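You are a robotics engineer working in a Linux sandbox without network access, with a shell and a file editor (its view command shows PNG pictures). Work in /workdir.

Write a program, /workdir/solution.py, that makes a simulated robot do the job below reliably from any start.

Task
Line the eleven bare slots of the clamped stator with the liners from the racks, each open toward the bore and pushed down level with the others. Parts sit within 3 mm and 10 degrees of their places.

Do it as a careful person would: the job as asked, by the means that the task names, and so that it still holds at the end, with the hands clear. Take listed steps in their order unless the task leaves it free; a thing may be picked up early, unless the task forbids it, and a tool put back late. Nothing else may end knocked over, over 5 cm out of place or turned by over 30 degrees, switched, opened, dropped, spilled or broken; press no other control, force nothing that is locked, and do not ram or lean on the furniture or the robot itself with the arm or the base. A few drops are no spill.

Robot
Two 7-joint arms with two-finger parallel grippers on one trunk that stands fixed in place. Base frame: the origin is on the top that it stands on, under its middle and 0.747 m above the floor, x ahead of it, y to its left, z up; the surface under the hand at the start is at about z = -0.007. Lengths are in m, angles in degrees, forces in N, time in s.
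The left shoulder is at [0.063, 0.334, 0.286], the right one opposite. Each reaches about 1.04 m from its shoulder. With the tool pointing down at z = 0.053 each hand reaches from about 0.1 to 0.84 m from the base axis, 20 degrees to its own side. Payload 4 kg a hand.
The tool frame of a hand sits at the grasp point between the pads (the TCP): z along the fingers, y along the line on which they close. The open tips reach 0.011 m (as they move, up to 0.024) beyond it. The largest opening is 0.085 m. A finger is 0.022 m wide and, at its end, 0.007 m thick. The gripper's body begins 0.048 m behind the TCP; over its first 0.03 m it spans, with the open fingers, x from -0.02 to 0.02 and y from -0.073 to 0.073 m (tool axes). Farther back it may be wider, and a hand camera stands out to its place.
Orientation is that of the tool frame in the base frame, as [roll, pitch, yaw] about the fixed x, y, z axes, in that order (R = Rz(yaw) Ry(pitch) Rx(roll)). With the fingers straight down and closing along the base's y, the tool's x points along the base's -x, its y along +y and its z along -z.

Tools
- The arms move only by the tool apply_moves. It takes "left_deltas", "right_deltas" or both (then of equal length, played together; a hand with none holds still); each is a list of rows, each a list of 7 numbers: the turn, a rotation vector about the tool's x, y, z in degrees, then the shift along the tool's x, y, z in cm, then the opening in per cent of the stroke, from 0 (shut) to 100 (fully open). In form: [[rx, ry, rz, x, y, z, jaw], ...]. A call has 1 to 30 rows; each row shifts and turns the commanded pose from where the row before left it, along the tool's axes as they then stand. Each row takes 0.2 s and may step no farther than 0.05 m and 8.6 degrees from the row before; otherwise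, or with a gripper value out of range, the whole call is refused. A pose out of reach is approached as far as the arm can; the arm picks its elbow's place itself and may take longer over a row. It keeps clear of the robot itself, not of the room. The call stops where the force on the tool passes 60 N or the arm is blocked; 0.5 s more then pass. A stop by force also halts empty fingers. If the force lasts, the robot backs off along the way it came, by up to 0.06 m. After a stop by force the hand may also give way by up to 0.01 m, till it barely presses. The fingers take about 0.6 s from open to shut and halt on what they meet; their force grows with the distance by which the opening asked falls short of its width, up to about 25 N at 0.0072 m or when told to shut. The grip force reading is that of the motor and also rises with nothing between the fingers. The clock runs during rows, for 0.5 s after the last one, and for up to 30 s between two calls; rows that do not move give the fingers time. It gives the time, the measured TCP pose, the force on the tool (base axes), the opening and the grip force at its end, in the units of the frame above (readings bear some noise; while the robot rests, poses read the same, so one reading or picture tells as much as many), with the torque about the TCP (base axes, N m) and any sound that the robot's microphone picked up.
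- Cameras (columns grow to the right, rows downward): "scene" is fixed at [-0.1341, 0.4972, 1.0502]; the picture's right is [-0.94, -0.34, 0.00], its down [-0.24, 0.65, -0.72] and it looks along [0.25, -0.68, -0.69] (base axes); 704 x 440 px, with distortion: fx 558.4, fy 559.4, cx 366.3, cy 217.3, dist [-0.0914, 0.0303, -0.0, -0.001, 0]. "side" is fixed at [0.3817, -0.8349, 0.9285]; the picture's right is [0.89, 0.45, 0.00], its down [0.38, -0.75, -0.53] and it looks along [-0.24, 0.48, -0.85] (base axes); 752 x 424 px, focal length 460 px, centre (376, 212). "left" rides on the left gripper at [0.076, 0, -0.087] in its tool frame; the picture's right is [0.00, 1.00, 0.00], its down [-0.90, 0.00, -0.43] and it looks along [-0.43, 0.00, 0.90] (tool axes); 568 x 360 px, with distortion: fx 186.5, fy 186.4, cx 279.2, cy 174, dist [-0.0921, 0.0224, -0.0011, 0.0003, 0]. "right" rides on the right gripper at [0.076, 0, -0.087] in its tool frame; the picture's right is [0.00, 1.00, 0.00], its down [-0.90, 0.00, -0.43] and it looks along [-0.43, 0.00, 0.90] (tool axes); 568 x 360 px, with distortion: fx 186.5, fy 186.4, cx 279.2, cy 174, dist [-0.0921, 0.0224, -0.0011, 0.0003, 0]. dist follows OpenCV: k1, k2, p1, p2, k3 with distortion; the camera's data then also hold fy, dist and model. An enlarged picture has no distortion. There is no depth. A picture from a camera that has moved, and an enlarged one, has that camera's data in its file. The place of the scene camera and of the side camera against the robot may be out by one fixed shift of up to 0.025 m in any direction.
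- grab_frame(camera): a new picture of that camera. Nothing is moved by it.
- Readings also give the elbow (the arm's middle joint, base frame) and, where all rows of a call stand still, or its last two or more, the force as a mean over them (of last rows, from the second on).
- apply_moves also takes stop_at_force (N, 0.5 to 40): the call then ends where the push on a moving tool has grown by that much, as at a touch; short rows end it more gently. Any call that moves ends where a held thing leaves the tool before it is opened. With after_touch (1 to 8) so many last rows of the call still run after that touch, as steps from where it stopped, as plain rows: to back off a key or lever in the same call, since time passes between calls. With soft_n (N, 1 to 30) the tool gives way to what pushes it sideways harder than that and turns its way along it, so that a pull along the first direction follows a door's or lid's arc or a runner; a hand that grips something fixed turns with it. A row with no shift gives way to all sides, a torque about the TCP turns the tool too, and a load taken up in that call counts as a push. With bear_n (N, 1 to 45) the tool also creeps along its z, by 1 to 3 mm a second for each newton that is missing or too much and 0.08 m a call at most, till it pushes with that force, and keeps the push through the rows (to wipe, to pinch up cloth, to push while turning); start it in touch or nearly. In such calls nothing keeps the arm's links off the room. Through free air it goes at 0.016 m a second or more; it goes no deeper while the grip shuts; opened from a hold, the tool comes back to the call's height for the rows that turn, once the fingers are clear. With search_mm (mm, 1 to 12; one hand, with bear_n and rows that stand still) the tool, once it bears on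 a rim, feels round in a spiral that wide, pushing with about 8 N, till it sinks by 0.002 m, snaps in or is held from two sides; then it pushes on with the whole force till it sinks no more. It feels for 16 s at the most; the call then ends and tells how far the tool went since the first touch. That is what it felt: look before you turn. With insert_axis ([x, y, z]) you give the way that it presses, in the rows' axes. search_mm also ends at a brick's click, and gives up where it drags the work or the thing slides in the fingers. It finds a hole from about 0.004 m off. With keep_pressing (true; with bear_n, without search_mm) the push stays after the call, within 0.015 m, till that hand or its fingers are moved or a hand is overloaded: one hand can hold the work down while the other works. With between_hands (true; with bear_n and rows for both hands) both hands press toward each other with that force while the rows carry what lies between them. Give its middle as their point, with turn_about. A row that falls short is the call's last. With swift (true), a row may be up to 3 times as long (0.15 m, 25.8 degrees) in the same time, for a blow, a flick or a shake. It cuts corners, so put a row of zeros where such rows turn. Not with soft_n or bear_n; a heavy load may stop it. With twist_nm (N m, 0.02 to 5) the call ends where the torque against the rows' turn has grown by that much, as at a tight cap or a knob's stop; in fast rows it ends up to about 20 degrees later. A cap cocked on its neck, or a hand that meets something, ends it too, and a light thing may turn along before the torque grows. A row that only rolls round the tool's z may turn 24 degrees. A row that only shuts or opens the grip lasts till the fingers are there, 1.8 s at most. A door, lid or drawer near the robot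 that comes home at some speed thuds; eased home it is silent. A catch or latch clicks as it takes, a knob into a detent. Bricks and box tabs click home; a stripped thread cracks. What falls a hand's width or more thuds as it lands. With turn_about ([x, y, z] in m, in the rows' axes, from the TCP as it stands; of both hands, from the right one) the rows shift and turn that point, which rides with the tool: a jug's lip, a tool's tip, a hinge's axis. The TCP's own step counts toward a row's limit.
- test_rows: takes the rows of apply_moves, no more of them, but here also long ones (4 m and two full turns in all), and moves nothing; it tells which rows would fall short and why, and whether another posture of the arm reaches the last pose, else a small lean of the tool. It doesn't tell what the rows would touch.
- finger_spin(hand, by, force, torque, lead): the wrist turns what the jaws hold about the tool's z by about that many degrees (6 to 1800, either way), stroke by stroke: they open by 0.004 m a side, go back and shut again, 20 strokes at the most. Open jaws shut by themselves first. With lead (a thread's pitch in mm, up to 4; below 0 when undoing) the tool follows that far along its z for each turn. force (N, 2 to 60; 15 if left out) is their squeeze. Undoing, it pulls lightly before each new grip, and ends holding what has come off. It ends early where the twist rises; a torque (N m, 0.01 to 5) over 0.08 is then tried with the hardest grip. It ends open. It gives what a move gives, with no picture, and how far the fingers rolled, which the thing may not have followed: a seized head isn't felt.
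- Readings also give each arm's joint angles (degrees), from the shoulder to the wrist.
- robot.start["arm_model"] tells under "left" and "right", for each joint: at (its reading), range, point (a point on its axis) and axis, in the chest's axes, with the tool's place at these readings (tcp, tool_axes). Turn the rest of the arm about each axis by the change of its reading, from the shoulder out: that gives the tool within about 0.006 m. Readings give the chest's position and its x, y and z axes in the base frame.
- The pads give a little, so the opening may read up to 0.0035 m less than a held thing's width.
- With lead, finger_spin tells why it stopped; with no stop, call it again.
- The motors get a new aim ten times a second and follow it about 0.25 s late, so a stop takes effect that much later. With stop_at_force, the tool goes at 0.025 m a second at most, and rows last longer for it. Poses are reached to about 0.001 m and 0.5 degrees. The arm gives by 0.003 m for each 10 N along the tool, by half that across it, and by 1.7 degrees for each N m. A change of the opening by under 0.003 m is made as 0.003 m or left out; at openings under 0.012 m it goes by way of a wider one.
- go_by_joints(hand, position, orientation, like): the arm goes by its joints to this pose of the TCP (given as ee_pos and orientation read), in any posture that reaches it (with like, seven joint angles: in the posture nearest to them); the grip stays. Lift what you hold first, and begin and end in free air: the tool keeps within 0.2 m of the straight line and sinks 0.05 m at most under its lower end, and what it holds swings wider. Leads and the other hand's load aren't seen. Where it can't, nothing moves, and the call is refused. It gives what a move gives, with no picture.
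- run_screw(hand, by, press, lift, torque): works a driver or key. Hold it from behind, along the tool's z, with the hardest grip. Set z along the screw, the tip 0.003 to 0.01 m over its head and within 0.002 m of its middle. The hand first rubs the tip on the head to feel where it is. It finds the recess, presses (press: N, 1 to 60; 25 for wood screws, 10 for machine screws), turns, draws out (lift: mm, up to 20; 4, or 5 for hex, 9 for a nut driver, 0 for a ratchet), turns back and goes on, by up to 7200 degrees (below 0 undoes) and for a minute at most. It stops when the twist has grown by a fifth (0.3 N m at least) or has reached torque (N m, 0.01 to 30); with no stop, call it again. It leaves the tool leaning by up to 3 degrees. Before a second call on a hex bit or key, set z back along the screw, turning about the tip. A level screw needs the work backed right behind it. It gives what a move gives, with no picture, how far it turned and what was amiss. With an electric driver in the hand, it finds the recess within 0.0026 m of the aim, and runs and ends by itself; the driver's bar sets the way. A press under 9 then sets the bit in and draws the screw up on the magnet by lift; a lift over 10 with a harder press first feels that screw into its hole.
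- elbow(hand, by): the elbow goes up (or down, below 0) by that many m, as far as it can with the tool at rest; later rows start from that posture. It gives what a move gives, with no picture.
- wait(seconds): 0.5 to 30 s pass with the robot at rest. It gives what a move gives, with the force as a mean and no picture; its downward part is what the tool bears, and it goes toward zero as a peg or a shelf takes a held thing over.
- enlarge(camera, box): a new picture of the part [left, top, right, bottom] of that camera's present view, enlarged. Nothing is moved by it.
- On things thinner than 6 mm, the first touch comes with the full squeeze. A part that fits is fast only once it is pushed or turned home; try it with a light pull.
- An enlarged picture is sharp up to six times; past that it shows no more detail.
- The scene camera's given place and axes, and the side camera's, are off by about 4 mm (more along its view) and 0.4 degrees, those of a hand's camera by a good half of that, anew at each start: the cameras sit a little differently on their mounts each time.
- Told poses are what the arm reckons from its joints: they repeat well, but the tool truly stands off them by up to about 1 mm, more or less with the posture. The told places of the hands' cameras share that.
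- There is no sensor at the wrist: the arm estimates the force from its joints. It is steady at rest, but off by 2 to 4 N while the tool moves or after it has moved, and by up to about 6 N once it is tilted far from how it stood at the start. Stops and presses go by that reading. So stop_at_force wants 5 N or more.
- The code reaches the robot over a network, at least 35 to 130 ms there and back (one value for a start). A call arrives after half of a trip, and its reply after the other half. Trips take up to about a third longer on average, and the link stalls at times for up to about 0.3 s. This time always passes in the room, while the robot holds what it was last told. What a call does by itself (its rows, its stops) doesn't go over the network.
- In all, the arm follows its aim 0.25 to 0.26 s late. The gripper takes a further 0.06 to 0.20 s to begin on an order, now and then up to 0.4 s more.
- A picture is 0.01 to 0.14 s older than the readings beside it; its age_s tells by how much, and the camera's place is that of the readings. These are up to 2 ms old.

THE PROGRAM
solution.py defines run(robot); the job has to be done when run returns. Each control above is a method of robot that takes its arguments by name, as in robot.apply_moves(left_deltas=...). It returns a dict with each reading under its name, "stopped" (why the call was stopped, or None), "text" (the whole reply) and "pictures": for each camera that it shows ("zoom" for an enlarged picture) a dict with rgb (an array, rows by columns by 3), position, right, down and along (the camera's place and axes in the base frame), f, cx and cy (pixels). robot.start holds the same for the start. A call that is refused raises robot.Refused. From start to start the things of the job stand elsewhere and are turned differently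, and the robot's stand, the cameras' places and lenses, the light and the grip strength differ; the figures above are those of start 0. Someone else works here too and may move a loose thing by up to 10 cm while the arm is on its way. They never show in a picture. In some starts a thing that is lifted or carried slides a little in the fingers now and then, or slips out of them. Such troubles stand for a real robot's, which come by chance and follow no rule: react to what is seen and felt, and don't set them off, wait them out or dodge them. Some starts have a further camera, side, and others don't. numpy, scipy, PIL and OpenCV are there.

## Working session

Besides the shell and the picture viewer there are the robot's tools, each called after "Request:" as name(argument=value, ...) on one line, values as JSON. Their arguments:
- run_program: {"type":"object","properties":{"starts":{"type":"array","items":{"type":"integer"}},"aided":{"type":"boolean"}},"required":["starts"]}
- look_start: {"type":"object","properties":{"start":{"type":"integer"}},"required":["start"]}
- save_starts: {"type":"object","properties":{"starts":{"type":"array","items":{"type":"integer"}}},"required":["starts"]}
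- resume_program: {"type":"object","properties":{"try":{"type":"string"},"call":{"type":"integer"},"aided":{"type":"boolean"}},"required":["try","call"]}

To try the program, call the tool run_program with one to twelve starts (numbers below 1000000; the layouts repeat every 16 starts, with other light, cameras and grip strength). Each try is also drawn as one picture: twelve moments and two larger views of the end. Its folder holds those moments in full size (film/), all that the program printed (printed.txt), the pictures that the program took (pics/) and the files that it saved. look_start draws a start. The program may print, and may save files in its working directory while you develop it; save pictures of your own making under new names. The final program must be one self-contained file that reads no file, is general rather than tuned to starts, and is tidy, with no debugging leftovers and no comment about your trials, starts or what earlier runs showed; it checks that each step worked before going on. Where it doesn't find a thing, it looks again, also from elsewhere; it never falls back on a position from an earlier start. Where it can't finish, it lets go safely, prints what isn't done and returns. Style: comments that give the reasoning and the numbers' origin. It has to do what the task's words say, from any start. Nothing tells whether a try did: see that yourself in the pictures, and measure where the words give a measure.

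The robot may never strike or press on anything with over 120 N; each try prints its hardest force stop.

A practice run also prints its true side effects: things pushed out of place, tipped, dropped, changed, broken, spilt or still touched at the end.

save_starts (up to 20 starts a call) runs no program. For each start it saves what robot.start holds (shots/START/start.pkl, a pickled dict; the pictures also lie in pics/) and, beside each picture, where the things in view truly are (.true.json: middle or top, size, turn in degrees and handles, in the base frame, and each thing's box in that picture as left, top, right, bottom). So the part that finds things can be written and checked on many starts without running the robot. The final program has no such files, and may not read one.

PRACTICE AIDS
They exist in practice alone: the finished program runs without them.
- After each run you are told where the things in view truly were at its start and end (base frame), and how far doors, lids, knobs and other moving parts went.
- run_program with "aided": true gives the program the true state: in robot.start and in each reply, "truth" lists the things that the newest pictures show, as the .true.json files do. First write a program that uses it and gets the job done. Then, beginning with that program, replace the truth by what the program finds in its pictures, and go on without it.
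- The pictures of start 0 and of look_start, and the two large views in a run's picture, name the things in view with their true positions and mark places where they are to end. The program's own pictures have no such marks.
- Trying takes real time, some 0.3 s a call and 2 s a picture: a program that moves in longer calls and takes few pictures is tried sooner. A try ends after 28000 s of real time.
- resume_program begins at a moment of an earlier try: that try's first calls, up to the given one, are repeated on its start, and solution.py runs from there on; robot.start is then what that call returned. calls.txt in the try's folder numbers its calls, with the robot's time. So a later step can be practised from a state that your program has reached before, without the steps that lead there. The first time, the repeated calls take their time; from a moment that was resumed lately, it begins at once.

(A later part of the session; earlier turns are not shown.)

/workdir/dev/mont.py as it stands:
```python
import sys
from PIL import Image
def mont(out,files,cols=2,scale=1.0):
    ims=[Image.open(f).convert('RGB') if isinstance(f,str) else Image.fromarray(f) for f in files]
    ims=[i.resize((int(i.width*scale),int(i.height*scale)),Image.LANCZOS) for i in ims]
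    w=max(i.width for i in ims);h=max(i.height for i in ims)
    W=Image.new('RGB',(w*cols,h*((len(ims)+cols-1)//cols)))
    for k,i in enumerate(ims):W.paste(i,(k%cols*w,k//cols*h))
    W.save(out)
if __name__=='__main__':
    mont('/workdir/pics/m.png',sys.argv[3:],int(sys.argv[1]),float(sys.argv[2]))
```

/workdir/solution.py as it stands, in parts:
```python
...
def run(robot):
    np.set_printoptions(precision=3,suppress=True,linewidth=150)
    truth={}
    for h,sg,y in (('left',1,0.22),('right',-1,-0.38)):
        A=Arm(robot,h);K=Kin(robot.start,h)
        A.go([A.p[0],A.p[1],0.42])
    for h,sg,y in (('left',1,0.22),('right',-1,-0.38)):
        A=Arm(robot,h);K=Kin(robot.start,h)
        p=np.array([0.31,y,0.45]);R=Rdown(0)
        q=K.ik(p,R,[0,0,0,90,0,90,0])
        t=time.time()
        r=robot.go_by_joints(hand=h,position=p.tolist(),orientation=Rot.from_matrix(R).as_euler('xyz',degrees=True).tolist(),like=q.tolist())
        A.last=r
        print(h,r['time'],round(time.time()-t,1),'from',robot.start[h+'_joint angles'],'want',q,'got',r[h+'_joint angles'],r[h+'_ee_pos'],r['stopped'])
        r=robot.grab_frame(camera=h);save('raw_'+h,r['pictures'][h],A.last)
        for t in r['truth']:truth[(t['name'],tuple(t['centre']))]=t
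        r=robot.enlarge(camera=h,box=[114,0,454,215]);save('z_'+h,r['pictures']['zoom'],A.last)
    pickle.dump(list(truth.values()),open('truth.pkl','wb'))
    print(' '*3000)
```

Request:
run_program(starts=[0,1,2,3], aided=true)

```text
start 0: the program ran to its end; ended at 17 s after 8 calls; force stops 0; side effects: none; picture: runs/006_start0/film.png
truly, at the start (base frame, m): short slot liner middle [0.25, -0.073, 0.039], turned -76.0 degrees; short slot liner middle [0.258, -0.104, 0.039], turned -76.0 degrees; short slot liner middle [0.265, -0.135, 0.039], turned -76.0 degrees; short slot liner middle [0.273, -0.166, 0.039], turned -76.0 degrees; short slot liner middle [0.28, -0.197, 0.039], turned -76.0 degrees; short slot liner middle [0.288, -0.228, 0.039], turned -76.0 degrees; short slot liner middle [0.223, -0.589, 0.039], turned -87.0 degrees; short slot liner middle [0.225, -0.621, 0.039], turned -87.0 degrees; short slot liner middle [0.226, -0.653, 0.039], turned -87.0 degrees; short slot liner middle [0.228, -0.685, 0.039], turned -87.0 degrees; short slot liner middle [0.23, -0.717, 0.039], turned -87.0 degrees; short liner rack middle [0.226, -0.653, 0.008], turned -87.0 degrees; yellow capacitor middle [0.351, 0.168, 0.031], turned -96.0 degrees; long brass nut middle [0.401, 0.163, 0.011], turned -96.0 degrees; long brass nut middle [0.407, 0.212, 0.011], turned -96.0 degrees; red fibre washer middle [0.302, 0.174, 0.011], turned -96.0 degrees
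truly, at the end (base frame, m): short slot liner middle [0.25, -0.073, 0.039], turned -76.0 degrees; short slot liner middle [0.258, -0.104, 0.039], turned -76.0 degrees; short slot liner middle [0.265, -0.135, 0.039], turned -76.0 degrees; short slot liner middle [0.273, -0.166, 0.039], turned -76.0 degrees; short slot liner middle [0.28, -0.197, 0.039], turned -76.0 degrees; short slot liner middle [0.288, -0.228, 0.039], turned -76.0 degrees; short slot liner middle [0.223, -0.589, 0.039], turned -87.0 degrees; short slot liner middle [0.225, -0.621, 0.039], turned -87.0 degrees; short slot liner middle [0.226, -0.653, 0.039], turned -87.0 degrees; short slot liner middle [0.228, -0.685, 0.039], turned -87.0 degrees; short slot liner middle [0.23, -0.717, 0.039], turned -87.0 degrees; lining leaflet middle [0.483, -0.384, 0.126], turned -96.0 degrees; yellow capacitor middle [0.351, 0.168, 0.031], turned -96.0 degrees; black spacer middle [0.307, 0.224, 0.015], turned -96.0 degrees; white spinner nut middle [0.357, 0.218, 0.015], turned -96.0 degrees; ball bearing middle [0.313, 0.273, 0.015], turned -96.0 degrees

start 1: the program ran to its end; ended at 17 s after 8 calls; force stops 0; side effects: none; picture: runs/006_start1/film.png
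truly, at the start (base frame, m): short slot liner middle [0.195, 0.431, 0.043], turned -77.0 degrees; short slot liner middle [0.203, 0.4, 0.043], turned -77.0 degrees; short slot liner middle [0.21, 0.368, 0.043], turned -77.0 degrees; short slot liner middle [0.218, 0.337, 0.043], turned -77.0 degrees; short slot liner middle [0.225, 0.306, 0.043], turned -77.0 degrees; short slot liner middle [0.232, 0.275, 0.043], turned -77.0 degrees; short slot liner middle [0.257, -0.12, 0.043], turned -104.0 degrees; short slot liner middle [0.249, -0.151, 0.043], turned -104.0 degrees; short slot liner middle [0.241, -0.182, 0.043], turned -104.0 degrees; short slot liner middle [0.233, -0.213, 0.043], turned -104.0 degrees; short slot liner middle [0.225, -0.244, 0.043], turned -104.0 degrees; lining leaflet middle [0.485, 0.135, 0.129], turned -82.0 degrees; short liner rack middle [0.241, -0.182, 0.012], turned -104.0 degrees; yellow capacitor middle [0.345, 0.713, 0.035], turned -96.0 degrees; long brass nut middle [0.395, 0.707, 0.015], turned -96.0 degrees; long brass nut middle [0.4, 0.757, 0.015], turned -96.0 degrees
truly, at the end (base frame, m): short slot liner middle [0.195, 0.431, 0.043], turned -77.0 degrees; short slot liner middle [0.203, 0.4, 0.043], turned -77.0 degrees; short slot liner middle [0.21, 0.368, 0.043], turned -77.0 degrees; short slot liner middle [0.218, 0.337, 0.043], turned -77.0 degrees; short slot liner middle [0.225, 0.306, 0.043], turned -77.0 degrees; short slot liner middle [0.232, 0.275, 0.043], turned -77.0 degrees; short slot liner middle [0.257, -0.12, 0.043], turned -104.0 degrees; short slot liner middle [0.249, -0.151, 0.043], turned -104.0 degrees; short slot liner middle [0.241, -0.182, 0.043], turned -104.0 degrees; short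 slot liner middle [0.233, -0.213, 0.043], turned -104.0 degrees; short slot liner middle [0.225, -0.244, 0.043], turned -104.0 degrees; lining leaflet middle [0.485, 0.135, 0.129], turned -82.0 degrees

start 2: the program ran to its end; ended at 19 s after 8 calls; force stops 0; side effects: none; picture: runs/006_start2/film.png
truly, at the start (base frame, m): short slot liner middle [0.234, 0.197, 0.045], turned -100.0 degrees; short slot liner middle [0.229, 0.166, 0.045], turned -100.0 degrees; short slot liner middle [0.223, 0.134, 0.045], turned -100.0 degrees; short slot liner middle [0.218, 0.103, 0.045], turned -100.0 degrees; short slot liner middle [0.212, 0.071, 0.045], turned -100.0 degrees; short slot liner middle [0.207, 0.04, 0.045], turned -100.0 degrees; short slot liner middle [0.231, -0.384, 0.045], turned -88.0 degrees; short slot liner middle [0.232, -0.416, 0.045], turned -88.0 degrees; short slot liner middle [0.234, -0.448, 0.045], turned -88.0 degrees; short slot liner middle [0.235, -0.48, 0.045], turned -88.0 degrees; short slot liner middle [0.236, -0.512, 0.045], turned -88.0 degrees; lining leaflet middle [0.515, -0.244, 0.131], turned -88.0 degrees; short liner rack middle [0.234, -0.448, 0.014], turned -88.0 degrees
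truly, at the end (base frame, m): short slot liner middle [0.234, 0.197, 0.045], turned -100.0 degrees; short slot liner middle [0.229, 0.166, 0.045], turned -100.0 degrees; short slot liner middle [0.223, 0.134, 0.045], turned -100.0 degrees; short slot liner middle [0.218, 0.103, 0.045], turned -100.0 degrees; short slot liner middle [0.212, 0.071, 0.045], turned -100.0 degrees; short slot liner middle [0.207, 0.04, 0.045], turned -100.0 degrees; short slot liner middle [0.231, -0.384, 0.045], turned -88.0 degrees; short slot liner middle [0.232, -0.416, 0.045], turned -88.0 degrees; short slot liner middle [0.234, -0.448, 0.045], turned -88.0 degrees; short slot liner middle [0.235, -0.48, 0.045], turned -88.0 degrees; short slot liner middle [0.236, -0.512, 0.045], turned -88.0 degrees; lining leaflet middle [0.515, -0.244, 0.131], turned -88.0 degrees; short liner rack middle [0.234, -0.448, 0.014], turned -88.0 degrees

start 3: the program ran to its end; ended at 18 s after 8 calls; force stops 0; side effects: none; picture: runs/006_start3/film.png
truly, at the start (base frame, m): short slot liner middle [0.241, -0.018, 0.037], turned -55.0 degrees; short slot liner middle [0.259, -0.044, 0.037], turned -55.0 degrees; short slot liner middle [0.278, -0.071, 0.037], turned -55.0 degrees; short slot liner middle [0.296, -0.097, 0.037], turned -55.0 degrees; short slot liner middle [0.315, -0.123, 0.037], turned -55.0 degrees; short slot liner middle [0.333, -0.149, 0.037], turned -55.0 degrees; short slot liner middle [0.29, -0.546, 0.037], turned -65.0 degrees; short slot liner middle [0.304, -0.575, 0.037], turned -65.0 degrees; short slot liner middle [0.317, -0.604, 0.037], turned -65.0 degrees; short slot liner middle [0.33, -0.633, 0.037], turned -65.0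 degrees; short slot liner middle [0.344, -0.662, 0.037], turned -65.0 degrees; short liner rack middle [0.317, -0.604, 0.006], turned -65.0 degrees; lining leaflet middle [0.529, -0.285, 0.124], turned -93.0 degrees; long liner rack middle [0.287, -0.084, 0.006], turned -55.0 degrees
truly, at the end (base frame, m): short slot liner middle [0.241, -0.018, 0.037], turned -55.0 degrees; short slot liner middle [0.259, -0.044, 0.037], turned -55.0 degrees; short slot liner middle [0.278, -0.071, 0.037], turned -55.0 degrees; short slot liner middle [0.296, -0.097, 0.037], turned -55.0 degrees; short slot liner middle [0.315, -0.123, 0.037], turned -55.0 degrees; short slot liner middle [0.333, -0.149, 0.037], turned -55.0 degrees; short slot liner middle [0.29, -0.546, 0.037], turned -65.0 degrees; short slot liner middle [0.304, -0.575, 0.037], turned -65.0 degrees; short slot liner middle [0.317, -0.604, 0.037], turned -65.0 degrees; short slot liner middle [0.33, -0.633, 0.037], turned -65.0 degrees; short slot liner middle [0.344, -0.662, 0.037], turned -65.0 degrees; yellow capacitor middle [0.353, 0.255, 0.029], turned -90.0 degrees; red fibre washer middle [0.303, 0.255, 0.009], turned -90.0 degrees; lining leaflet middle [0.529, -0.285, 0.124], turned -93.0 degrees; black spacer middle [0.304, 0.305, 0.013], turned -90.0 degrees; white spinner nut middle [0.354, 0.305, 0.013], turned -90.0 degrees
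```

```bash
cd /workdir/runs; grep -h . 006_*/printed.txt | grep -v '^ ' ; python3 ../dev/mont.py 4 0.85 006_start{0,1,2,3}/{raw_left,z_left,raw_right,z_right}.png
```

```text
left t 1.0 go [ 0.46  -0.009  0.42 ] err mm [-0.3  0.1 -0.3] rot [0. 0. 0.] F [-0.1, 1.3, -0.5] w 0.0851 0.0 stop None q [40.4, 31.7, 0.5, 42.6, -0.3, 105.7, 140.0]
right t 2.0 go [ 0.062 -0.677  0.42 ] err mm [-0.1  0.2  0.6] rot [ 0.1 -0.  -0.1] F [-0.6, 0.1, -1.8] w 0.0851 0.1 stop None q [-79.8, 4.1, 11.3, 81.4, -1.0, 94.3, -88.8]
left 10.9 3.9 from [40.5, 30.2, 0.8, 52.6, -0.4, 97.1, 140.1] want [ 10.207  -4.764 -11.528  84.672  -0.964  99.999 -21.859] got [11.3, -4.6, -10.5, 84.6, -1.0, 100.1, -21.8] [0.3101, 0.2198, 0.4496] None
right 17.0 2.8 from [-80.7, 4.5, 10.3, 93.3, -1.0, 82.1, -88.8] want [ -5.096  -7.614   5.258  87.221   0.711 100.363  10.432] got [-5.4, -7.7, 4.9, 87.3, 0.9, 100.3, 10.2] [0.3096, -0.3804, 0.4502] None
left t 1.2 go [0.45  0.518 0.42 ] err mm [-0.5 -0.4  0.1] rot [-0.1 -0.1 -0. ] F [0.2, 1.2, -1.8] w 0.0852 0.1 stop None q [-4.7, 17.5, 32.2, 66.8, -9.3, 98.1, -145.6]
right t 2.7 go [0.375 0.035 0.42 ] err mm [-0.6 -0.4  0.5] rot [-0.1  0.  -0.1] F [-0.7, -0.6, 0.4] w 0.0852 0.1 stop None q [46.7, 24.2, -4.3, 54.8, 1.6, 100.8, 129.7]
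left 9.6 3.2 from [-3.6, 17.8, 31.4, 81.3, -9.2, 83.5, -145.1] want [ 10.248  -4.737 -11.565  84.636  -0.961 100.011 -21.921] got [11.3, -4.7, -10.6, 84.6, -1.0, 100.1, -22.0] [0.3103, 0.2198, 0.4498] None
right 16.7 3.2 from [47.4, 26.0, -2.5, 83.0, 1.1, 70.9, 129.9] want [ -5.119  -7.584   5.282  87.174   0.709 100.376  10.464] got [-3.1, -7.6, 6.9, 87.3, 1.0, 100.3, 10.3] [0.3103, -0.38, 0.4496] None
left t 1.0 go [ 0.453 -0.079  0.42 ] err mm [ 0.  -0.1 -0.4] rot [0.1 0.  0.1] F [-0.4, 0.3, 1.1] w 0.0853 0.1 stop None q [41.7, 43.1, -20.7, 23.0, 15.3, 115.0, 129.6]
right t 1.9 go [ 0.408 -0.477  0.42 ] err mm [0.  0.4 0.5] rot [ 0.1 -0.1  0. ] F [0.1, 0.2, 0.5] w 0.0853 0.1 stop None q [24.6, 12.2, 62.1, 77.7, -10.8, 96.3, -144.3]
left 10.2 3.6 from [38.1, 39.2, -21.8, 42.7, 13.8, 99.9, 127.1] want [ 10.239  -4.767 -11.571  84.674  -0.965  99.997 -21.943] got [15.4, -4.9, -6.9, 84.9, -0.6, 99.8, -22.3] [0.3106, 0.2203, 0.4499] None
right 19.0 3.7 from [25.8, 13.2, 61.9, 91.6, -11.7, 82.3, -142.9] want [ -5.129  -7.611   5.29   87.231   0.712 100.35   10.488] got [-4.3, -7.6, 6.0, 87.3, 0.8, 100.4, 10.3] [0.3096, -0.38, 0.4498] None
left t 1.0 go [ 0.459 -0.03   0.42 ] err mm [-0.4  0.  -0.4] rot [-0.  -0.1  0. ] F [2.0, -0.5, -0.3] w 0.0852 0.1 stop None q [41.3, 34.4, -1.8, 37.9, 1.1, 107.6, 137.5]
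right t 2.1 go [ 0.173 -0.661  0.42 ] err mm [-0.8  0.   0.5] rot [0.1 0.  0.1] F [0.7, 0.3, -1.2] w 0.0852 0.1 stop None q [-54.2, 4.5, 19.3, 81.2, -1.4, 94.3, -106.6]
left 10.9 3.9 from [41.3, 32.4, -1.6, 51.1, 0.8, 96.5, 137.5] want [ 10.217  -4.757 -11.533  84.617  -0.968 100.044 -21.88 ] got [9.4, -4.8, -12.0, 84.6, -1.3, 100.0, -21.4] [0.3101, 0.2203, 0.4505] None
right 17.8 3.1 from [-55.2, 6.1, 18.2, 99.2, -1.9, 74.9, -106.1] want [ -5.092  -7.578   5.256  87.16    0.704 100.386  10.424] got [-5.6, -7.6, 4.7, 87.2, 0.8, 100.4, 10.2] [0.3099, -0.3797, 0.4502] None
```

View /workdir/pics/m.png

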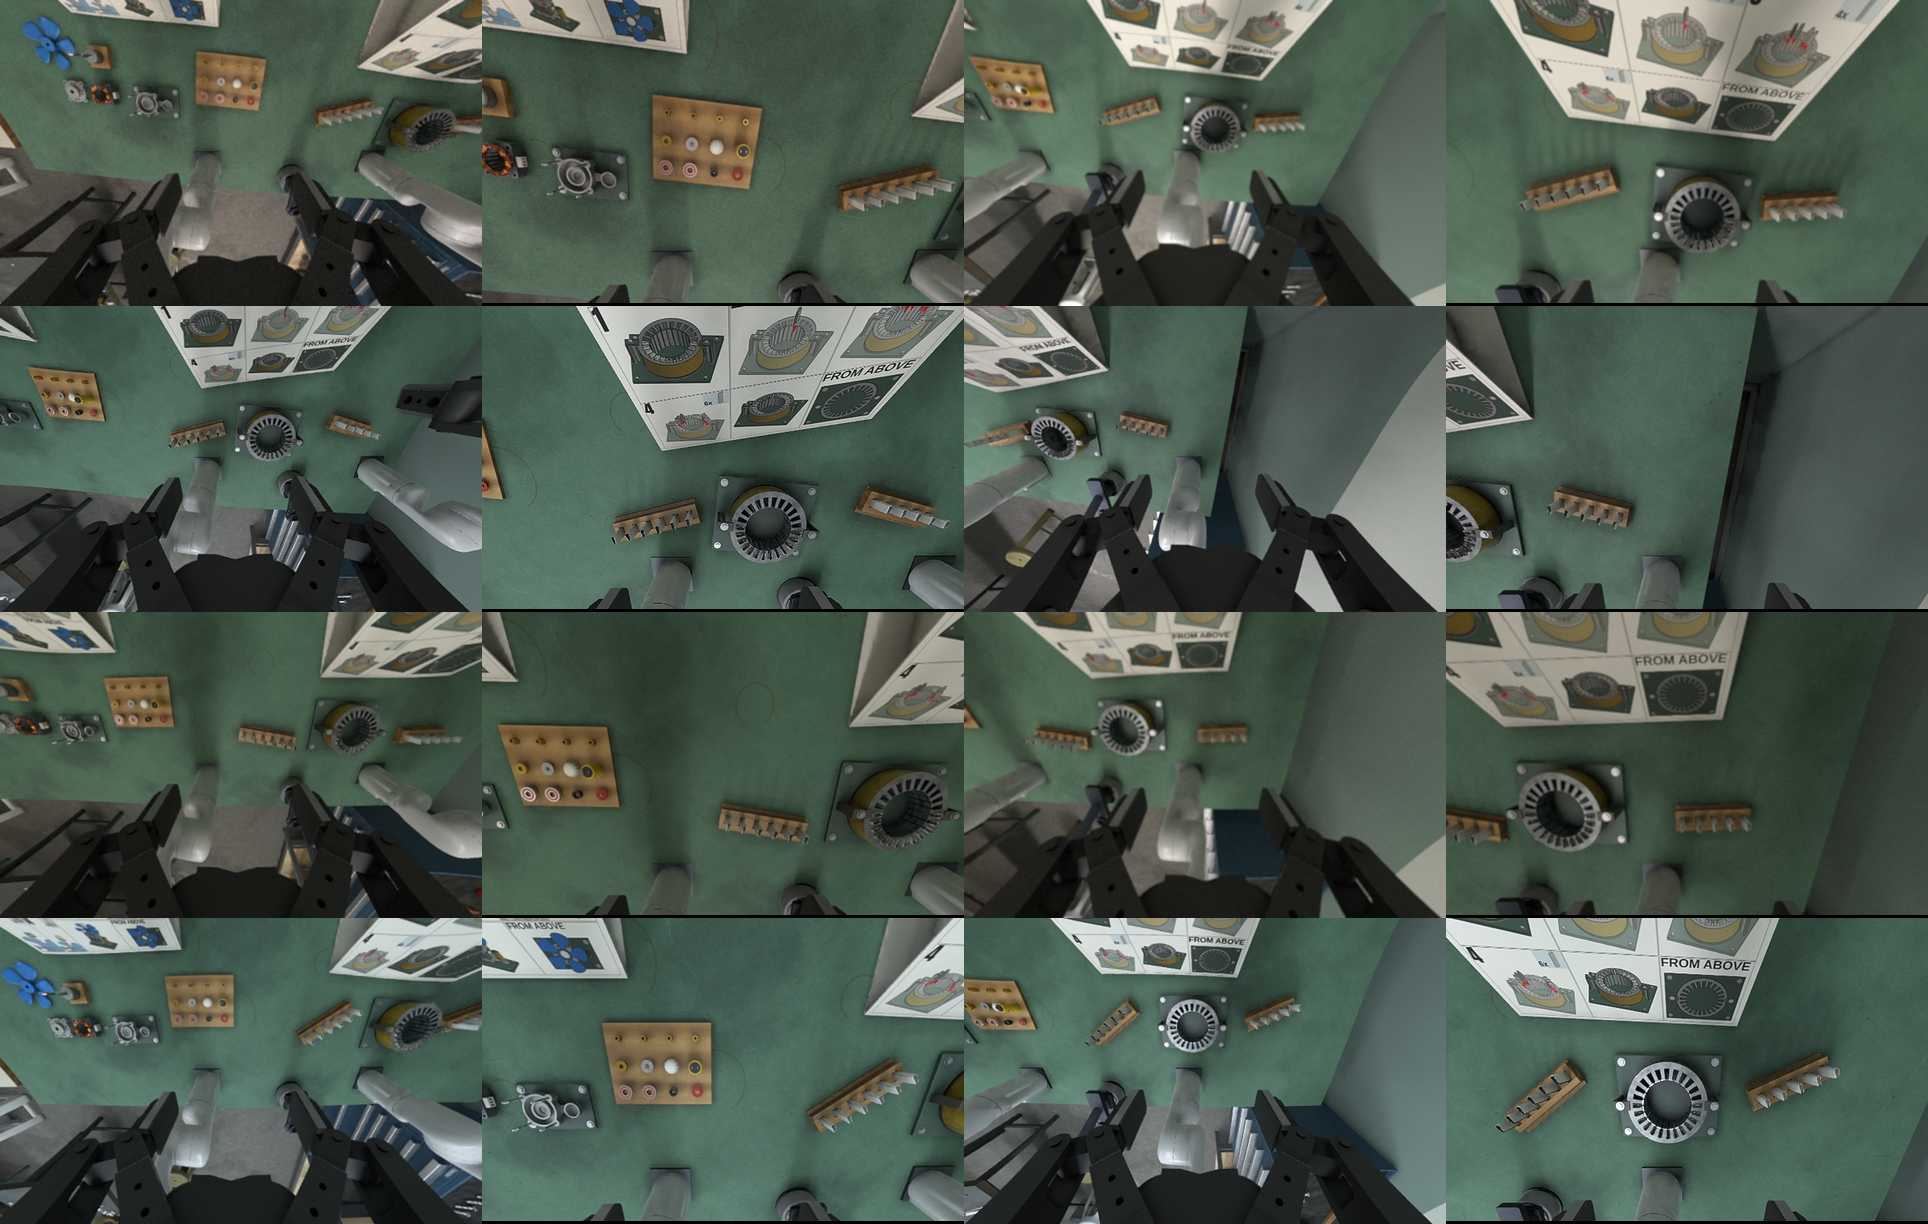

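```bash
cd /workdir && sed -i "s/('right',-1,-0.38)/('right',-1,-0.25)/; s/('left',1,0.22)/('left',1,0.2)/" solution.py
```

```text
(no output)
```

Request:
run_program(starts=[4,5,6,7,8,9,10,11,12,13,14,15], aided=true)

```text
start 4: the program ran to its end; ended at 21 s after 8 calls; force stops 0; side effects: none; picture: runs/007_start4/film.png
truly, at the start (base frame, m): short slot liner middle [0.265, 0.315, 0.043], turned -97.0 degrees; short slot liner middle [0.261, 0.283, 0.043], turned -97.0 degrees; short slot liner middle [0.257, 0.251, 0.043], turned -97.0 degrees; short slot liner middle [0.253, 0.22, 0.043], turned -97.0 degrees; short slot liner middle [0.249, 0.188, 0.043], turned -97.0 degrees; short slot liner middle [0.244, 0.156, 0.043], turned -97.0 degrees; short slot liner middle [0.251, -0.264, 0.043], turned -120.0 degrees; short slot liner middle [0.235, -0.292, 0.043], turned -120.0 degrees; short slot liner middle [0.219, -0.319, 0.043], turned -120.0 degrees; short slot liner middle [0.203, -0.347, 0.043], turned -120.0 degrees; short slot liner middle [0.187, -0.374, 0.043], turned -120.0 degrees; lining leaflet middle [0.477, -0.215, 0.13], turned -96.0 degrees; short liner rack middle [0.219, -0.319, 0.012], turned -120.0 degrees; long liner rack middle [0.255, 0.235, 0.012], turned -97.0 degrees
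truly, at the end (base frame, m): short slot liner middle [0.265, 0.315, 0.043], turned -97.0 degrees; short slot liner middle [0.261, 0.283, 0.043], turned -97.0 degrees; short slot liner middle [0.257, 0.251, 0.043], turned -97.0 degrees; short slot liner middle [0.253, 0.22, 0.043], turned -97.0 degrees; short slot liner middle [0.249, 0.188, 0.043], turned -97.0 degrees; short slot liner middle [0.244, 0.156, 0.043], turned -97.0 degrees; short slot liner middle [0.251, -0.264, 0.043], turned -120.0 degrees; short slot liner middle [0.235, -0.292, 0.043], turned -120.0 degrees; short slot liner middle [0.219, -0.319, 0.043], turned -120.0 degrees; short slot liner middle [0.203, -0.347, 0.043], turned -120.0 degrees; short slot liner middle [0.187, -0.374, 0.043], turned -120.0 degrees; lining leaflet middle [0.477, -0.215, 0.13], turned -96.0 degrees; long liner rack middle [0.255, 0.235, 0.012], turned -97.0 degrees

start 5: the program ran to its end; ended at 18 s after 8 calls; force stops 0; side effects: none; picture: runs/007_start5/film.png
truly, at the start (base frame, m): short slot liner middle [0.226, 0.053, 0.044], turned -60.0 degrees; short slot liner middle [0.242, 0.026, 0.044], turned -60.0 degrees; short slot liner middle [0.258, -0.002, 0.044], turned -60.0 degrees; short slot liner middle [0.274, -0.029, 0.044], turned -60.0 degrees; short slot liner middle [0.291, -0.057, 0.044], turned -60.0 degrees; short slot liner middle [0.307, -0.085, 0.044], turned -60.0 degrees; short slot liner middle [0.22, -0.538, 0.044], turned -69.0 degrees; short slot liner middle [0.232, -0.567, 0.044], turned -69.0 degrees; short slot liner middle [0.243, -0.597, 0.044], turned -69.0 degrees; short slot liner middle [0.254, -0.627, 0.044], turned -69.0 degrees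; short slot liner middle [0.266, -0.657, 0.044], turned -69.0 degrees; lining leaflet middle [0.539, -0.149, 0.13], turned -73.0 degrees; short liner rack middle [0.243, -0.597, 0.013], turned -69.0 degrees; long liner rack middle [0.266, -0.016, 0.013], turned -60.0 degrees
truly, at the end (base frame, m): short slot liner middle [0.226, 0.053, 0.044], turned -60.0 degrees; short slot liner middle [0.242, 0.026, 0.044], turned -60.0 degrees; short slot liner middle [0.258, -0.002, 0.044], turned -60.0 degrees; short slot liner middle [0.274, -0.029, 0.044], turned -60.0 degrees; short slot liner middle [0.291, -0.057, 0.044], turned -60.0 degrees; short slot liner middle [0.307, -0.085, 0.044], turned -60.0 degrees; short slot liner middle [0.22, -0.538, 0.044], turned -69.0 degrees; short slot liner middle [0.232, -0.567, 0.044], turned -69.0 degrees; short slot liner middle [0.243, -0.597, 0.044], turned -69.0 degrees; short slot liner middle [0.254, -0.627, 0.044], turned -69.0 degrees; short slot liner middle [0.266, -0.657, 0.044], turned -69.0 degrees; yellow capacitor middle [0.287, 0.317, 0.036], turned -84.0 degrees; lining leaflet middle [0.539, -0.149, 0.13], turned -73.0 degrees

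start 6: the program ran to its end; ended at 21 s after 8 calls; force stops 0; side effects: none; picture: runs/007_start6/film.png
truly, at the start (base frame, m): short slot liner middle [0.058, 0.124, 0.046], turned -42.0 degrees; short slot liner middle [0.081, 0.102, 0.046], turned -42.0 degrees; short slot liner middle [0.105, 0.081, 0.046], turned -42.0 degrees; short slot liner middle [0.128, 0.059, 0.046], turned -42.0 degrees; short slot liner middle [0.152, 0.038, 0.046], turned -42.0 degrees; short slot liner middle [0.176, 0.016, 0.046], turned -42.0 degrees; short slot liner middle [0.471, -0.221, 0.046], turned -67.0 degrees; short slot liner middle [0.484, -0.25, 0.046], turned -67.0 degrees; short slot liner middle [0.496, -0.28, 0.046], turned -67.0 degrees; short slot liner middle [0.509, -0.309, 0.046], turned -67.0 degrees; short slot liner middle [0.521, -0.339, 0.046], turned -67.0 degrees; lining leaflet middle [0.41, 0.1, 0.132], turned -33.0 degrees; short liner rack middle [0.496, -0.28, 0.015], turned -67.0 degrees
truly, at the end (base frame, m): short slot liner middle [0.058, 0.124, 0.046], turned -42.0 degrees; short slot liner middle [0.081, 0.102, 0.046], turned -42.0 degrees; short slot liner middle [0.105, 0.081, 0.046], turned -42.0 degrees; short slot liner middle [0.128, 0.059, 0.046], turned -42.0 degrees; short slot liner middle [0.152, 0.038, 0.046], turned -42.0 degrees; short slot liner middle [0.176, 0.016, 0.046], turned -42.0 degrees; short slot liner middle [0.471, -0.221, 0.046], turned -67.0 degrees; short slot liner middle [0.484, -0.25, 0.046], turned -67.0 degrees; short slot liner middle [0.496, -0.28, 0.046], turned -67.0 degrees; short slot liner middle [0.509, -0.309, 0.046], turned -67.0 degrees; short slot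 liner middle [0.521, -0.339, 0.046], turned -67.0 degrees; lining leaflet middle [0.41, 0.1, 0.132], turned -33.0 degrees

start 7: the program ran to its end; ended at 17 s after 8 calls; force stops 0; side effects: none; picture: runs/007_start7/film.png
truly, at the start (base frame, m): short slot liner middle [0.515, 0.411, 0.043], turned -137.0 degrees; short slot liner middle [0.492, 0.389, 0.043], turned -137.0 degrees; short slot liner middle [0.468, 0.367, 0.043], turned -137.0 degrees; short slot liner middle [0.445, 0.345, 0.043], turned -137.0 degrees; short slot liner middle [0.422, 0.323, 0.043], turned -137.0 degrees; short slot liner middle [0.399, 0.301, 0.043], turned -137.0 degrees; short slot liner middle [0.193, -0.073, 0.043], turned -158.0 degrees; short slot liner middle [0.164, -0.085, 0.043], turned -158.0 degrees; short slot liner middle [0.134, -0.097, 0.043], turned -158.0 degrees; short slot liner middle [0.104, -0.108, 0.043], turned -158.0 degrees; short slot liner middle [0.075, -0.12, 0.043], turned -158.0 degrees; lining leaflet middle [0.495, 0.035, 0.13], turned -127.0 degrees; long liner rack middle [0.457, 0.356, 0.012], turned -137.0 degrees; short liner rack middle [0.134, -0.097, 0.012], turned -158.0 degrees; red fibre washer middle [0.688, 0.59, 0.015], turned -131.0 degrees; yellow capacitor middle [0.726, 0.557, 0.035], turned -131.0 degrees
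truly, at the end (base frame, m): short slot liner middle [0.515, 0.411, 0.043], turned -137.0 degrees; short slot liner middle [0.492, 0.389, 0.043], turned -137.0 degrees; short slot liner middle [0.468, 0.367, 0.043], turned -137.0 degrees; short slot liner middle [0.445, 0.345, 0.043], turned -137.0 degrees; short slot liner middle [0.422, 0.323, 0.043], turned -137.0 degrees; short slot liner middle [0.399, 0.301, 0.043], turned -137.0 degrees; short slot liner middle [0.193, -0.073, 0.043], turned -158.0 degrees; short slot liner middle [0.164, -0.085, 0.043], turned -158.0 degrees; short slot liner middle [0.134, -0.097, 0.043], turned -158.0 degrees; short slot liner middle [0.104, -0.108, 0.043], turned -158.0 degrees; short slot liner middle [0.075, -0.12, 0.043], turned -158.0 degrees; lining leaflet middle [0.495, 0.035, 0.13], turned -127.0 degrees

start 8: the program ran to its end; ended at 18 s after 8 calls; force stops 0; side effects: none; picture: runs/007_start8/film.png
truly, at the start (base frame, m): short slot liner middle [0.073, -0.058, 0.046], turned -31.0 degrees; short slot liner middle [0.1, -0.075, 0.046], turned -31.0 degrees; short slot liner middle [0.127, -0.091, 0.046], turned -31.0 degrees; short slot liner middle [0.155, -0.107, 0.046], turned -31.0 degrees; short slot liner middle [0.182, -0.124, 0.046], turned -31.0 degrees; short slot liner middle [0.21, -0.14, 0.046], turned -31.0 degrees; short slot liner middle [0.492, -0.441, 0.046], turned -82.0 degrees; short slot liner middle [0.496, -0.472, 0.046], turned -82.0 degrees; short slot liner middle [0.5, -0.504, 0.046], turned -82.0 degrees; short slot liner middle [0.505, -0.536, 0.046], turned -82.0 degrees; short slot liner middle [0.509, -0.567, 0.046], turned -82.0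 degrees; lining leaflet middle [0.588, -0.165, 0.132], turned -51.0 degrees; short liner rack middle [0.5, -0.504, 0.015], turned -82.0 degrees
truly, at the end (base frame, m): short slot liner middle [0.073, -0.058, 0.046], turned -31.0 degrees; short slot liner middle [0.1, -0.075, 0.046], turned -31.0 degrees; short slot liner middle [0.127, -0.091, 0.046], turned -31.0 degrees; short slot liner middle [0.155, -0.107, 0.046], turned -31.0 degrees; short slot liner middle [0.182, -0.124, 0.046], turned -31.0 degrees; short slot liner middle [0.21, -0.14, 0.046], turned -31.0 degrees; short slot liner middle [0.492, -0.441, 0.046], turned -82.0 degrees; short slot liner middle [0.496, -0.472, 0.046], turned -82.0 degrees; short slot liner middle [0.5, -0.504, 0.046], turned -82.0 degrees; short slot liner middle [0.505, -0.536, 0.046], turned -82.0 degrees; short slot liner middle [0.509, -0.567, 0.046], turned -82.0 degrees

start 9: the program ran to its end; ended at 21 s after 8 calls; force stops 0; side effects: none; picture: runs/007_start9/film.png
truly, at the start (base frame, m): short slot liner middle [0.496, 0.265, 0.044], turned -156.0 degrees; short slot liner middle [0.466, 0.252, 0.044], turned -156.0 degrees; short slot liner middle [0.437, 0.239, 0.044], turned -156.0 degrees; short slot liner middle [0.408, 0.226, 0.044], turned -156.0 degrees; short slot liner middle [0.379, 0.213, 0.044], turned -156.0 degrees; short slot liner middle [0.35, 0.2, 0.044], turned -156.0 degrees; short slot liner middle [0.084, -0.061, 0.044], turned -130.0 degrees; short slot liner middle [0.063, -0.086, 0.044], turned -130.0 degrees; short slot liner middle [0.043, -0.11, 0.044], turned -130.0 degrees; short slot liner middle [0.022, -0.134, 0.044], turned -130.0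 degrees; short slot liner middle [0.001, -0.159, 0.044], turned -130.0 degrees; lining leaflet middle [0.5, 0.015, 0.13], turned -145.0 degrees; long liner rack middle [0.423, 0.233, 0.013], turned -156.0 degrees; short liner rack middle [0.043, -0.11, 0.013], turned -130.0 degrees
truly, at the end (base frame, m): short slot liner middle [0.496, 0.265, 0.044], turned -156.0 degrees; short slot liner middle [0.466, 0.252, 0.044], turned -156.0 degrees; short slot liner middle [0.437, 0.239, 0.044], turned -156.0 degrees; short slot liner middle [0.408, 0.226, 0.044], turned -156.0 degrees; short slot liner middle [0.379, 0.213, 0.044], turned -156.0 degrees; short slot liner middle [0.35, 0.2, 0.044], turned -156.0 degrees; short slot liner middle [0.084, -0.061, 0.044], turned -130.0 degrees; short slot liner middle [0.063, -0.086, 0.044], turned -130.0 degrees; short slot liner middle [0.043, -0.11, 0.044], turned -130.0 degrees; short slot liner middle [0.022, -0.134, 0.044], turned -130.0 degrees; short slot liner middle [0.001, -0.159, 0.044], turned -130.0 degrees

start 10: the program ran to its end; ended at 19 s after 8 calls; force stops 0; side effects: none; picture: runs/007_start10/film.png
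truly, at the start (base frame, m): short slot liner middle [0.279, 0.206, 0.037], turned -102.0 degrees; short slot liner middle [0.272, 0.175, 0.037], turned -102.0 degrees; short slot liner middle [0.266, 0.144, 0.037], turned -102.0 degrees; short slot liner middle [0.26, 0.112, 0.037], turned -102.0 degrees; short slot liner middle [0.253, 0.081, 0.037], turned -102.0 degrees; short slot liner middle [0.247, 0.049, 0.037], turned -102.0 degrees; short slot liner middle [0.245, -0.329, 0.037], turned -107.0 degrees; short slot liner middle [0.235, -0.36, 0.037], turned -107.0 degrees; short slot liner middle [0.226, -0.391, 0.037], turned -107.0 degrees; short slot liner middle [0.217, -0.421, 0.037], turned -107.0 degrees; short slot liner middle [0.207, -0.452, 0.037], turned -107.0 degrees; lining leaflet middle [0.492, -0.058, 0.123], turned -94.0 degrees; short liner rack middle [0.226, -0.391, 0.006], turned -107.0 degrees
truly, at the end (base frame, m): short slot liner middle [0.279, 0.206, 0.037], turned -102.0 degrees; short slot liner middle [0.272, 0.175, 0.037], turned -102.0 degrees; short slot liner middle [0.266, 0.144, 0.037], turned -102.0 degrees; short slot liner middle [0.26, 0.112, 0.037], turned -102.0 degrees; short slot liner middle [0.253, 0.081, 0.037], turned -102.0 degrees; short slot liner middle [0.247, 0.049, 0.037], turned -102.0 degrees; short slot liner middle [0.245, -0.329, 0.037], turned -107.0 degrees; short slot liner middle [0.235, -0.36, 0.037], turned -107.0 degrees; short slot liner middle [0.226, -0.391, 0.037], turned -107.0 degrees; short slot liner middle [0.217, -0.421, 0.037], turned -107.0 degrees; short slot liner middle [0.207, -0.452, 0.037], turned -107.0 degrees

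start 11: the program ran to its end; ended at 20 s after 8 calls; force stops 0; side effects: none; picture: runs/007_start11/film.png
truly, at the start (base frame, m): short slot liner middle [0.038, 0.112, 0.04], turned -30.0 degrees; short slot liner middle [0.066, 0.096, 0.04], turned -30.0 degrees; short slot liner middle [0.094, 0.08, 0.04], turned -30.0 degrees; short slot liner middle [0.121, 0.064, 0.04], turned -30.0 degrees; short slot liner middle [0.149, 0.048, 0.04], turned -30.0 degrees; short slot liner middle [0.177, 0.032, 0.04], turned -30.0 degrees; short slot liner middle [0.392, -0.277, 0.04], turned -59.0 degrees; short slot liner middle [0.409, -0.304, 0.04], turned -59.0 degrees; short slot liner middle [0.425, -0.331, 0.04], turned -59.0 degrees; short slot liner middle [0.442, -0.359, 0.04], turned -59.0 degrees; short slot liner middle [0.458, -0.386, 0.04], turned -59.0 degrees; lining leaflet middle [0.476, 0.027, 0.126], turned -31.0 degrees; short liner rack middle [0.425, -0.331, 0.009], turned -59.0 degrees
truly, at the end (base frame, m): short slot liner middle [0.038, 0.112, 0.04], turned -30.0 degrees; short slot liner middle [0.066, 0.096, 0.04], turned -30.0 degrees; short slot liner middle [0.094, 0.08, 0.04], turned -30.0 degrees; short slot liner middle [0.121, 0.064, 0.04], turned -30.0 degrees; short slot liner middle [0.149, 0.048, 0.04], turned -30.0 degrees; short slot liner middle [0.177, 0.032, 0.04], turned -30.0 degrees; short slot liner middle [0.392, -0.277, 0.04], turned -59.0 degrees; short slot liner middle [0.409, -0.304, 0.04], turned -59.0 degrees; short slot liner middle [0.425, -0.331, 0.04], turned -59.0 degrees; short slot liner middle [0.442, -0.359, 0.04], turned -59.0 degrees; short slot liner middle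 [0.458, -0.386, 0.04], turned -59.0 degrees; lining leaflet middle [0.476, 0.027, 0.126], turned -31.0 degrees

start 12: the program ran to its end; ended at 21 s after 8 calls; force stops 0; side effects: none; picture: runs/007_start12/film.png
truly, at the start (base frame, m): short slot liner middle [0.226, 0.222, 0.039], turned -86.0 degrees; short slot liner middle [0.228, 0.19, 0.039], turned -86.0 degrees; short slot liner middle [0.23, 0.158, 0.039], turned -86.0 degrees; short slot liner middle [0.232, 0.126, 0.039], turned -86.0 degrees; short slot liner middle [0.234, 0.094, 0.039], turned -86.0 degrees; short slot liner middle [0.236, 0.062, 0.039], turned -86.0 degrees; short slot liner middle [0.269, -0.294, 0.039], turned -77.0 degrees; short slot liner middle [0.276, -0.325, 0.039], turned -77.0 degrees; short slot liner middle [0.283, -0.356, 0.039], turned -77.0 degrees; short slot liner middle [0.291, -0.387, 0.039], turned -77.0 degrees; short slot liner middle [0.298, -0.419, 0.039], turned -77.0 degrees; lining leaflet middle [0.511, -0.149, 0.126], turned -76.0 degrees; short liner rack middle [0.283, -0.356, 0.008], turned -77.0 degrees
truly, at the end (base frame, m): short slot liner middle [0.226, 0.222, 0.039], turned -86.0 degrees; short slot liner middle [0.228, 0.19, 0.039], turned -86.0 degrees; short slot liner middle [0.23, 0.158, 0.039], turned -86.0 degrees; short slot liner middle [0.232, 0.126, 0.039], turned -86.0 degrees; short slot liner middle [0.234, 0.094, 0.039], turned -86.0 degrees; short slot liner middle [0.236, 0.062, 0.039], turned -86.0 degrees; short slot liner middle [0.269, -0.294, 0.039], turned -77.0 degrees; short slot liner middle [0.276, -0.325, 0.039], turned -77.0 degrees; short slot liner middle [0.283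, -0.356, 0.039], turned -77.0 degrees; short slot liner middle [0.291, -0.387, 0.039], turned -77.0 degrees; short slot liner middle [0.298, -0.419, 0.039], turned -77.0 degrees; lining leaflet middle [0.511, -0.149, 0.126], turned -76.0 degrees

start 13: the program ran to its end; ended at 17 s after 8 calls; force stops 0; side effects: none; picture: runs/007_start13/film.png
truly, at the start (base frame, m): short slot liner middle [0.288, -0.014, 0.037], turned -79.0 degrees; short slot liner middle [0.295, -0.046, 0.037], turned -79.0 degrees; short slot liner middle [0.301, -0.077, 0.037], turned -79.0 degrees; short slot liner middle [0.307, -0.108, 0.037], turned -79.0 degrees; short slot liner middle [0.313, -0.14, 0.037], turned -79.0 degrees; short slot liner middle [0.32, -0.171, 0.037], turned -79.0 degrees; short slot liner middle [0.276, -0.58, 0.037], turned -68.0 degrees; short slot liner middle [0.288, -0.61, 0.037], turned -68.0 degrees; short slot liner middle [0.3, -0.64, 0.037], turned -68.0 degrees; short slot liner middle [0.313, -0.669, 0.037], turned -68.0 degrees; short slot liner middle [0.325, -0.699, 0.037], turned -68.0 degrees; long liner rack middle [0.304, -0.093, 0.006], turned -79.0 degrees; short liner rack middle [0.3, -0.64, 0.006], turned -68.0 degrees; lining leaflet middle [0.536, -0.363, 0.124], turned -84.0 degrees; yellow capacitor middle [0.361, 0.22, 0.029], turned -90.0 degrees; long brass nut middle [0.411, 0.22, 0.009], turned -90.0 degrees
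truly, at the end (base frame, m): short slot liner middle [0.288, -0.014, 0.037], turned -79.0 degrees; short slot liner middle [0.295, -0.046, 0.037], turned -79.0 degrees; short slot liner middle [0.301, -0.077, 0.037], turned -79.0 degrees; short slot liner middle [0.307, -0.108, 0.037], turned -79.0 degrees; short slot liner middle [0.313, -0.14, 0.037], turned -79.0 degrees; short slot liner middle [0.32, -0.171, 0.037], turned -79.0 degrees; short slot liner middle [0.276, -0.58, 0.037], turned -68.0 degrees; short slot liner middle [0.288, -0.61, 0.037], turned -68.0 degrees; short slot liner middle [0.3, -0.64, 0.037], turned -68.0 degrees; short slot liner middle [0.313, -0.669, 0.037], turned -68.0 degrees; short slot liner middle [0.325, -0.699, 0.037], turned -68.0 degrees; yellow capacitor middle [0.361, 0.22, 0.029], turned -90.0 degrees; red fibre washer middle [0.311, 0.22, 0.009], turned -90.0 degrees; black spacer middle [0.311, 0.27, 0.013], turned -90.0 degrees; white spinner nut middle [0.361, 0.27, 0.013], turned -90.0 degrees

start 14: the program ran to its end; ended at 16 s after 8 calls; force stops 0; side effects: none; picture: runs/007_start14/film.png
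truly, at the start (base frame, m): short slot liner middle [0.226, -0.032, 0.037], turned -56.0 degrees; short slot liner middle [0.244, -0.059, 0.037], turned -56.0 degrees; short slot liner middle [0.262, -0.085, 0.037], turned -56.0 degrees; short slot liner middle [0.28, -0.112, 0.037], turned -56.0 degrees; short slot liner middle [0.298, -0.138, 0.037], turned -56.0 degrees; short slot liner middle [0.316, -0.165, 0.037], turned -56.0 degrees; short slot liner middle [0.227, -0.603, 0.037], turned -74.0 degrees; short slot liner middle [0.236, -0.634, 0.037], turned -74.0 degrees; short slot liner middle [0.244, -0.665, 0.037], turned -74.0 degrees; short slot liner middle [0.253, -0.696, 0.037], turned -74.0 degrees; short slot liner middle [0.262, -0.726, 0.037], turned -74.0 degrees; short liner rack middle [0.244, -0.665, 0.006], turned -74.0 degrees; lining leaflet middle [0.491, -0.324, 0.124], turned -97.0 degrees; long liner rack middle [0.271, -0.098, 0.006], turned -56.0 degrees
truly, at the end (base frame, m): short slot liner middle [0.226, -0.032, 0.037], turned -56.0 degrees; short slot liner middle [0.244, -0.059, 0.037], turned -56.0 degrees; short slot liner middle [0.262, -0.085, 0.037], turned -56.0 degrees; short slot liner middle [0.28, -0.112, 0.037], turned -56.0 degrees; short slot liner middle [0.298, -0.138, 0.037], turned -56.0 degrees; short slot liner middle [0.316, -0.165, 0.037], turned -56.0 degrees; short slot liner middle [0.227, -0.603, 0.037], turned -74.0 degrees; short slot liner middle [0.236, -0.634, 0.037], turned -74.0 degrees; short slot liner middle [0.244, -0.665, 0.037], turned -74.0 degrees; short slot liner middle [0.253, -0.696, 0.037], turned -74.0 degrees; short slot liner middle [0.262, -0.726, 0.037], turned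 -74.0 degrees; lining leaflet middle [0.491, -0.324, 0.124], turned -97.0 degrees; yellow capacitor middle [0.375, 0.236, 0.029], turned -94.0 degrees; red fibre washer middle [0.325, 0.24, 0.009], turned -94.0 degrees; black spacer middle [0.329, 0.289, 0.013], turned -94.0 degrees

start 15: the program ran to its end; ended at 20 s after 8 calls; force stops 0; side effects: none; picture: runs/007_start15/film.png
truly, at the start (base frame, m): short slot liner middle [0.258, 0.184, 0.045], turned -119.0 degrees; short slot liner middle [0.242, 0.156, 0.045], turned -119.0 degrees; short slot liner middle [0.227, 0.128, 0.045], turned -119.0 degrees; short slot liner middle [0.211, 0.1, 0.045], turned -119.0 degrees; short slot liner middle [0.195, 0.072, 0.045], turned -119.0 degrees; short slot liner middle [0.179, 0.044, 0.045], turned -119.0 degrees; short slot liner middle [0.386, -0.315, 0.045], turned -103.0 degrees; short slot liner middle [0.378, -0.346, 0.045], turned -103.0 degrees; short slot liner middle [0.371, -0.377, 0.045], turned -103.0 degrees; short slot liner middle [0.363, -0.409, 0.045], turned -103.0 degrees; short slot liner middle [0.356, -0.44, 0.045], turned -103.0 degrees; lining leaflet middle [0.54, -0.12, 0.131], turned -85.0 degrees; short liner rack middle [0.371, -0.377, 0.014], turned -103.0 degrees
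truly, at the end (base frame, m): short slot liner middle [0.258, 0.184, 0.045], turned -119.0 degrees; short slot liner middle [0.242, 0.156, 0.045], turned -119.0 degrees; short slot liner middle [0.227, 0.128, 0.045], turned -119.0 degrees; short slot liner middle [0.211, 0.1, 0.045], turned -119.0 degrees; short slot liner middle [0.195, 0.072, 0.045], turned -119.0 degrees; short slot liner middle [0.179, 0.044, 0.045], turned -119.0 degrees; short slot liner middle [0.386, -0.315, 0.045], turned -103.0 degrees; short slot liner middle [0.378, -0.346, 0.045], turned -103.0 degrees; short slot liner middle [0.371, -0.377, 0.045], turned -103.0 degrees; short slot liner middle [0.363, -0.409, 0.045], turned -103.0 degrees; short slot liner middle [0.356, -0.44, 0.045], turned -103.0 degrees; lining leaflet middle [0.54, -0.12, 0.131], turned -85.0 degrees
```

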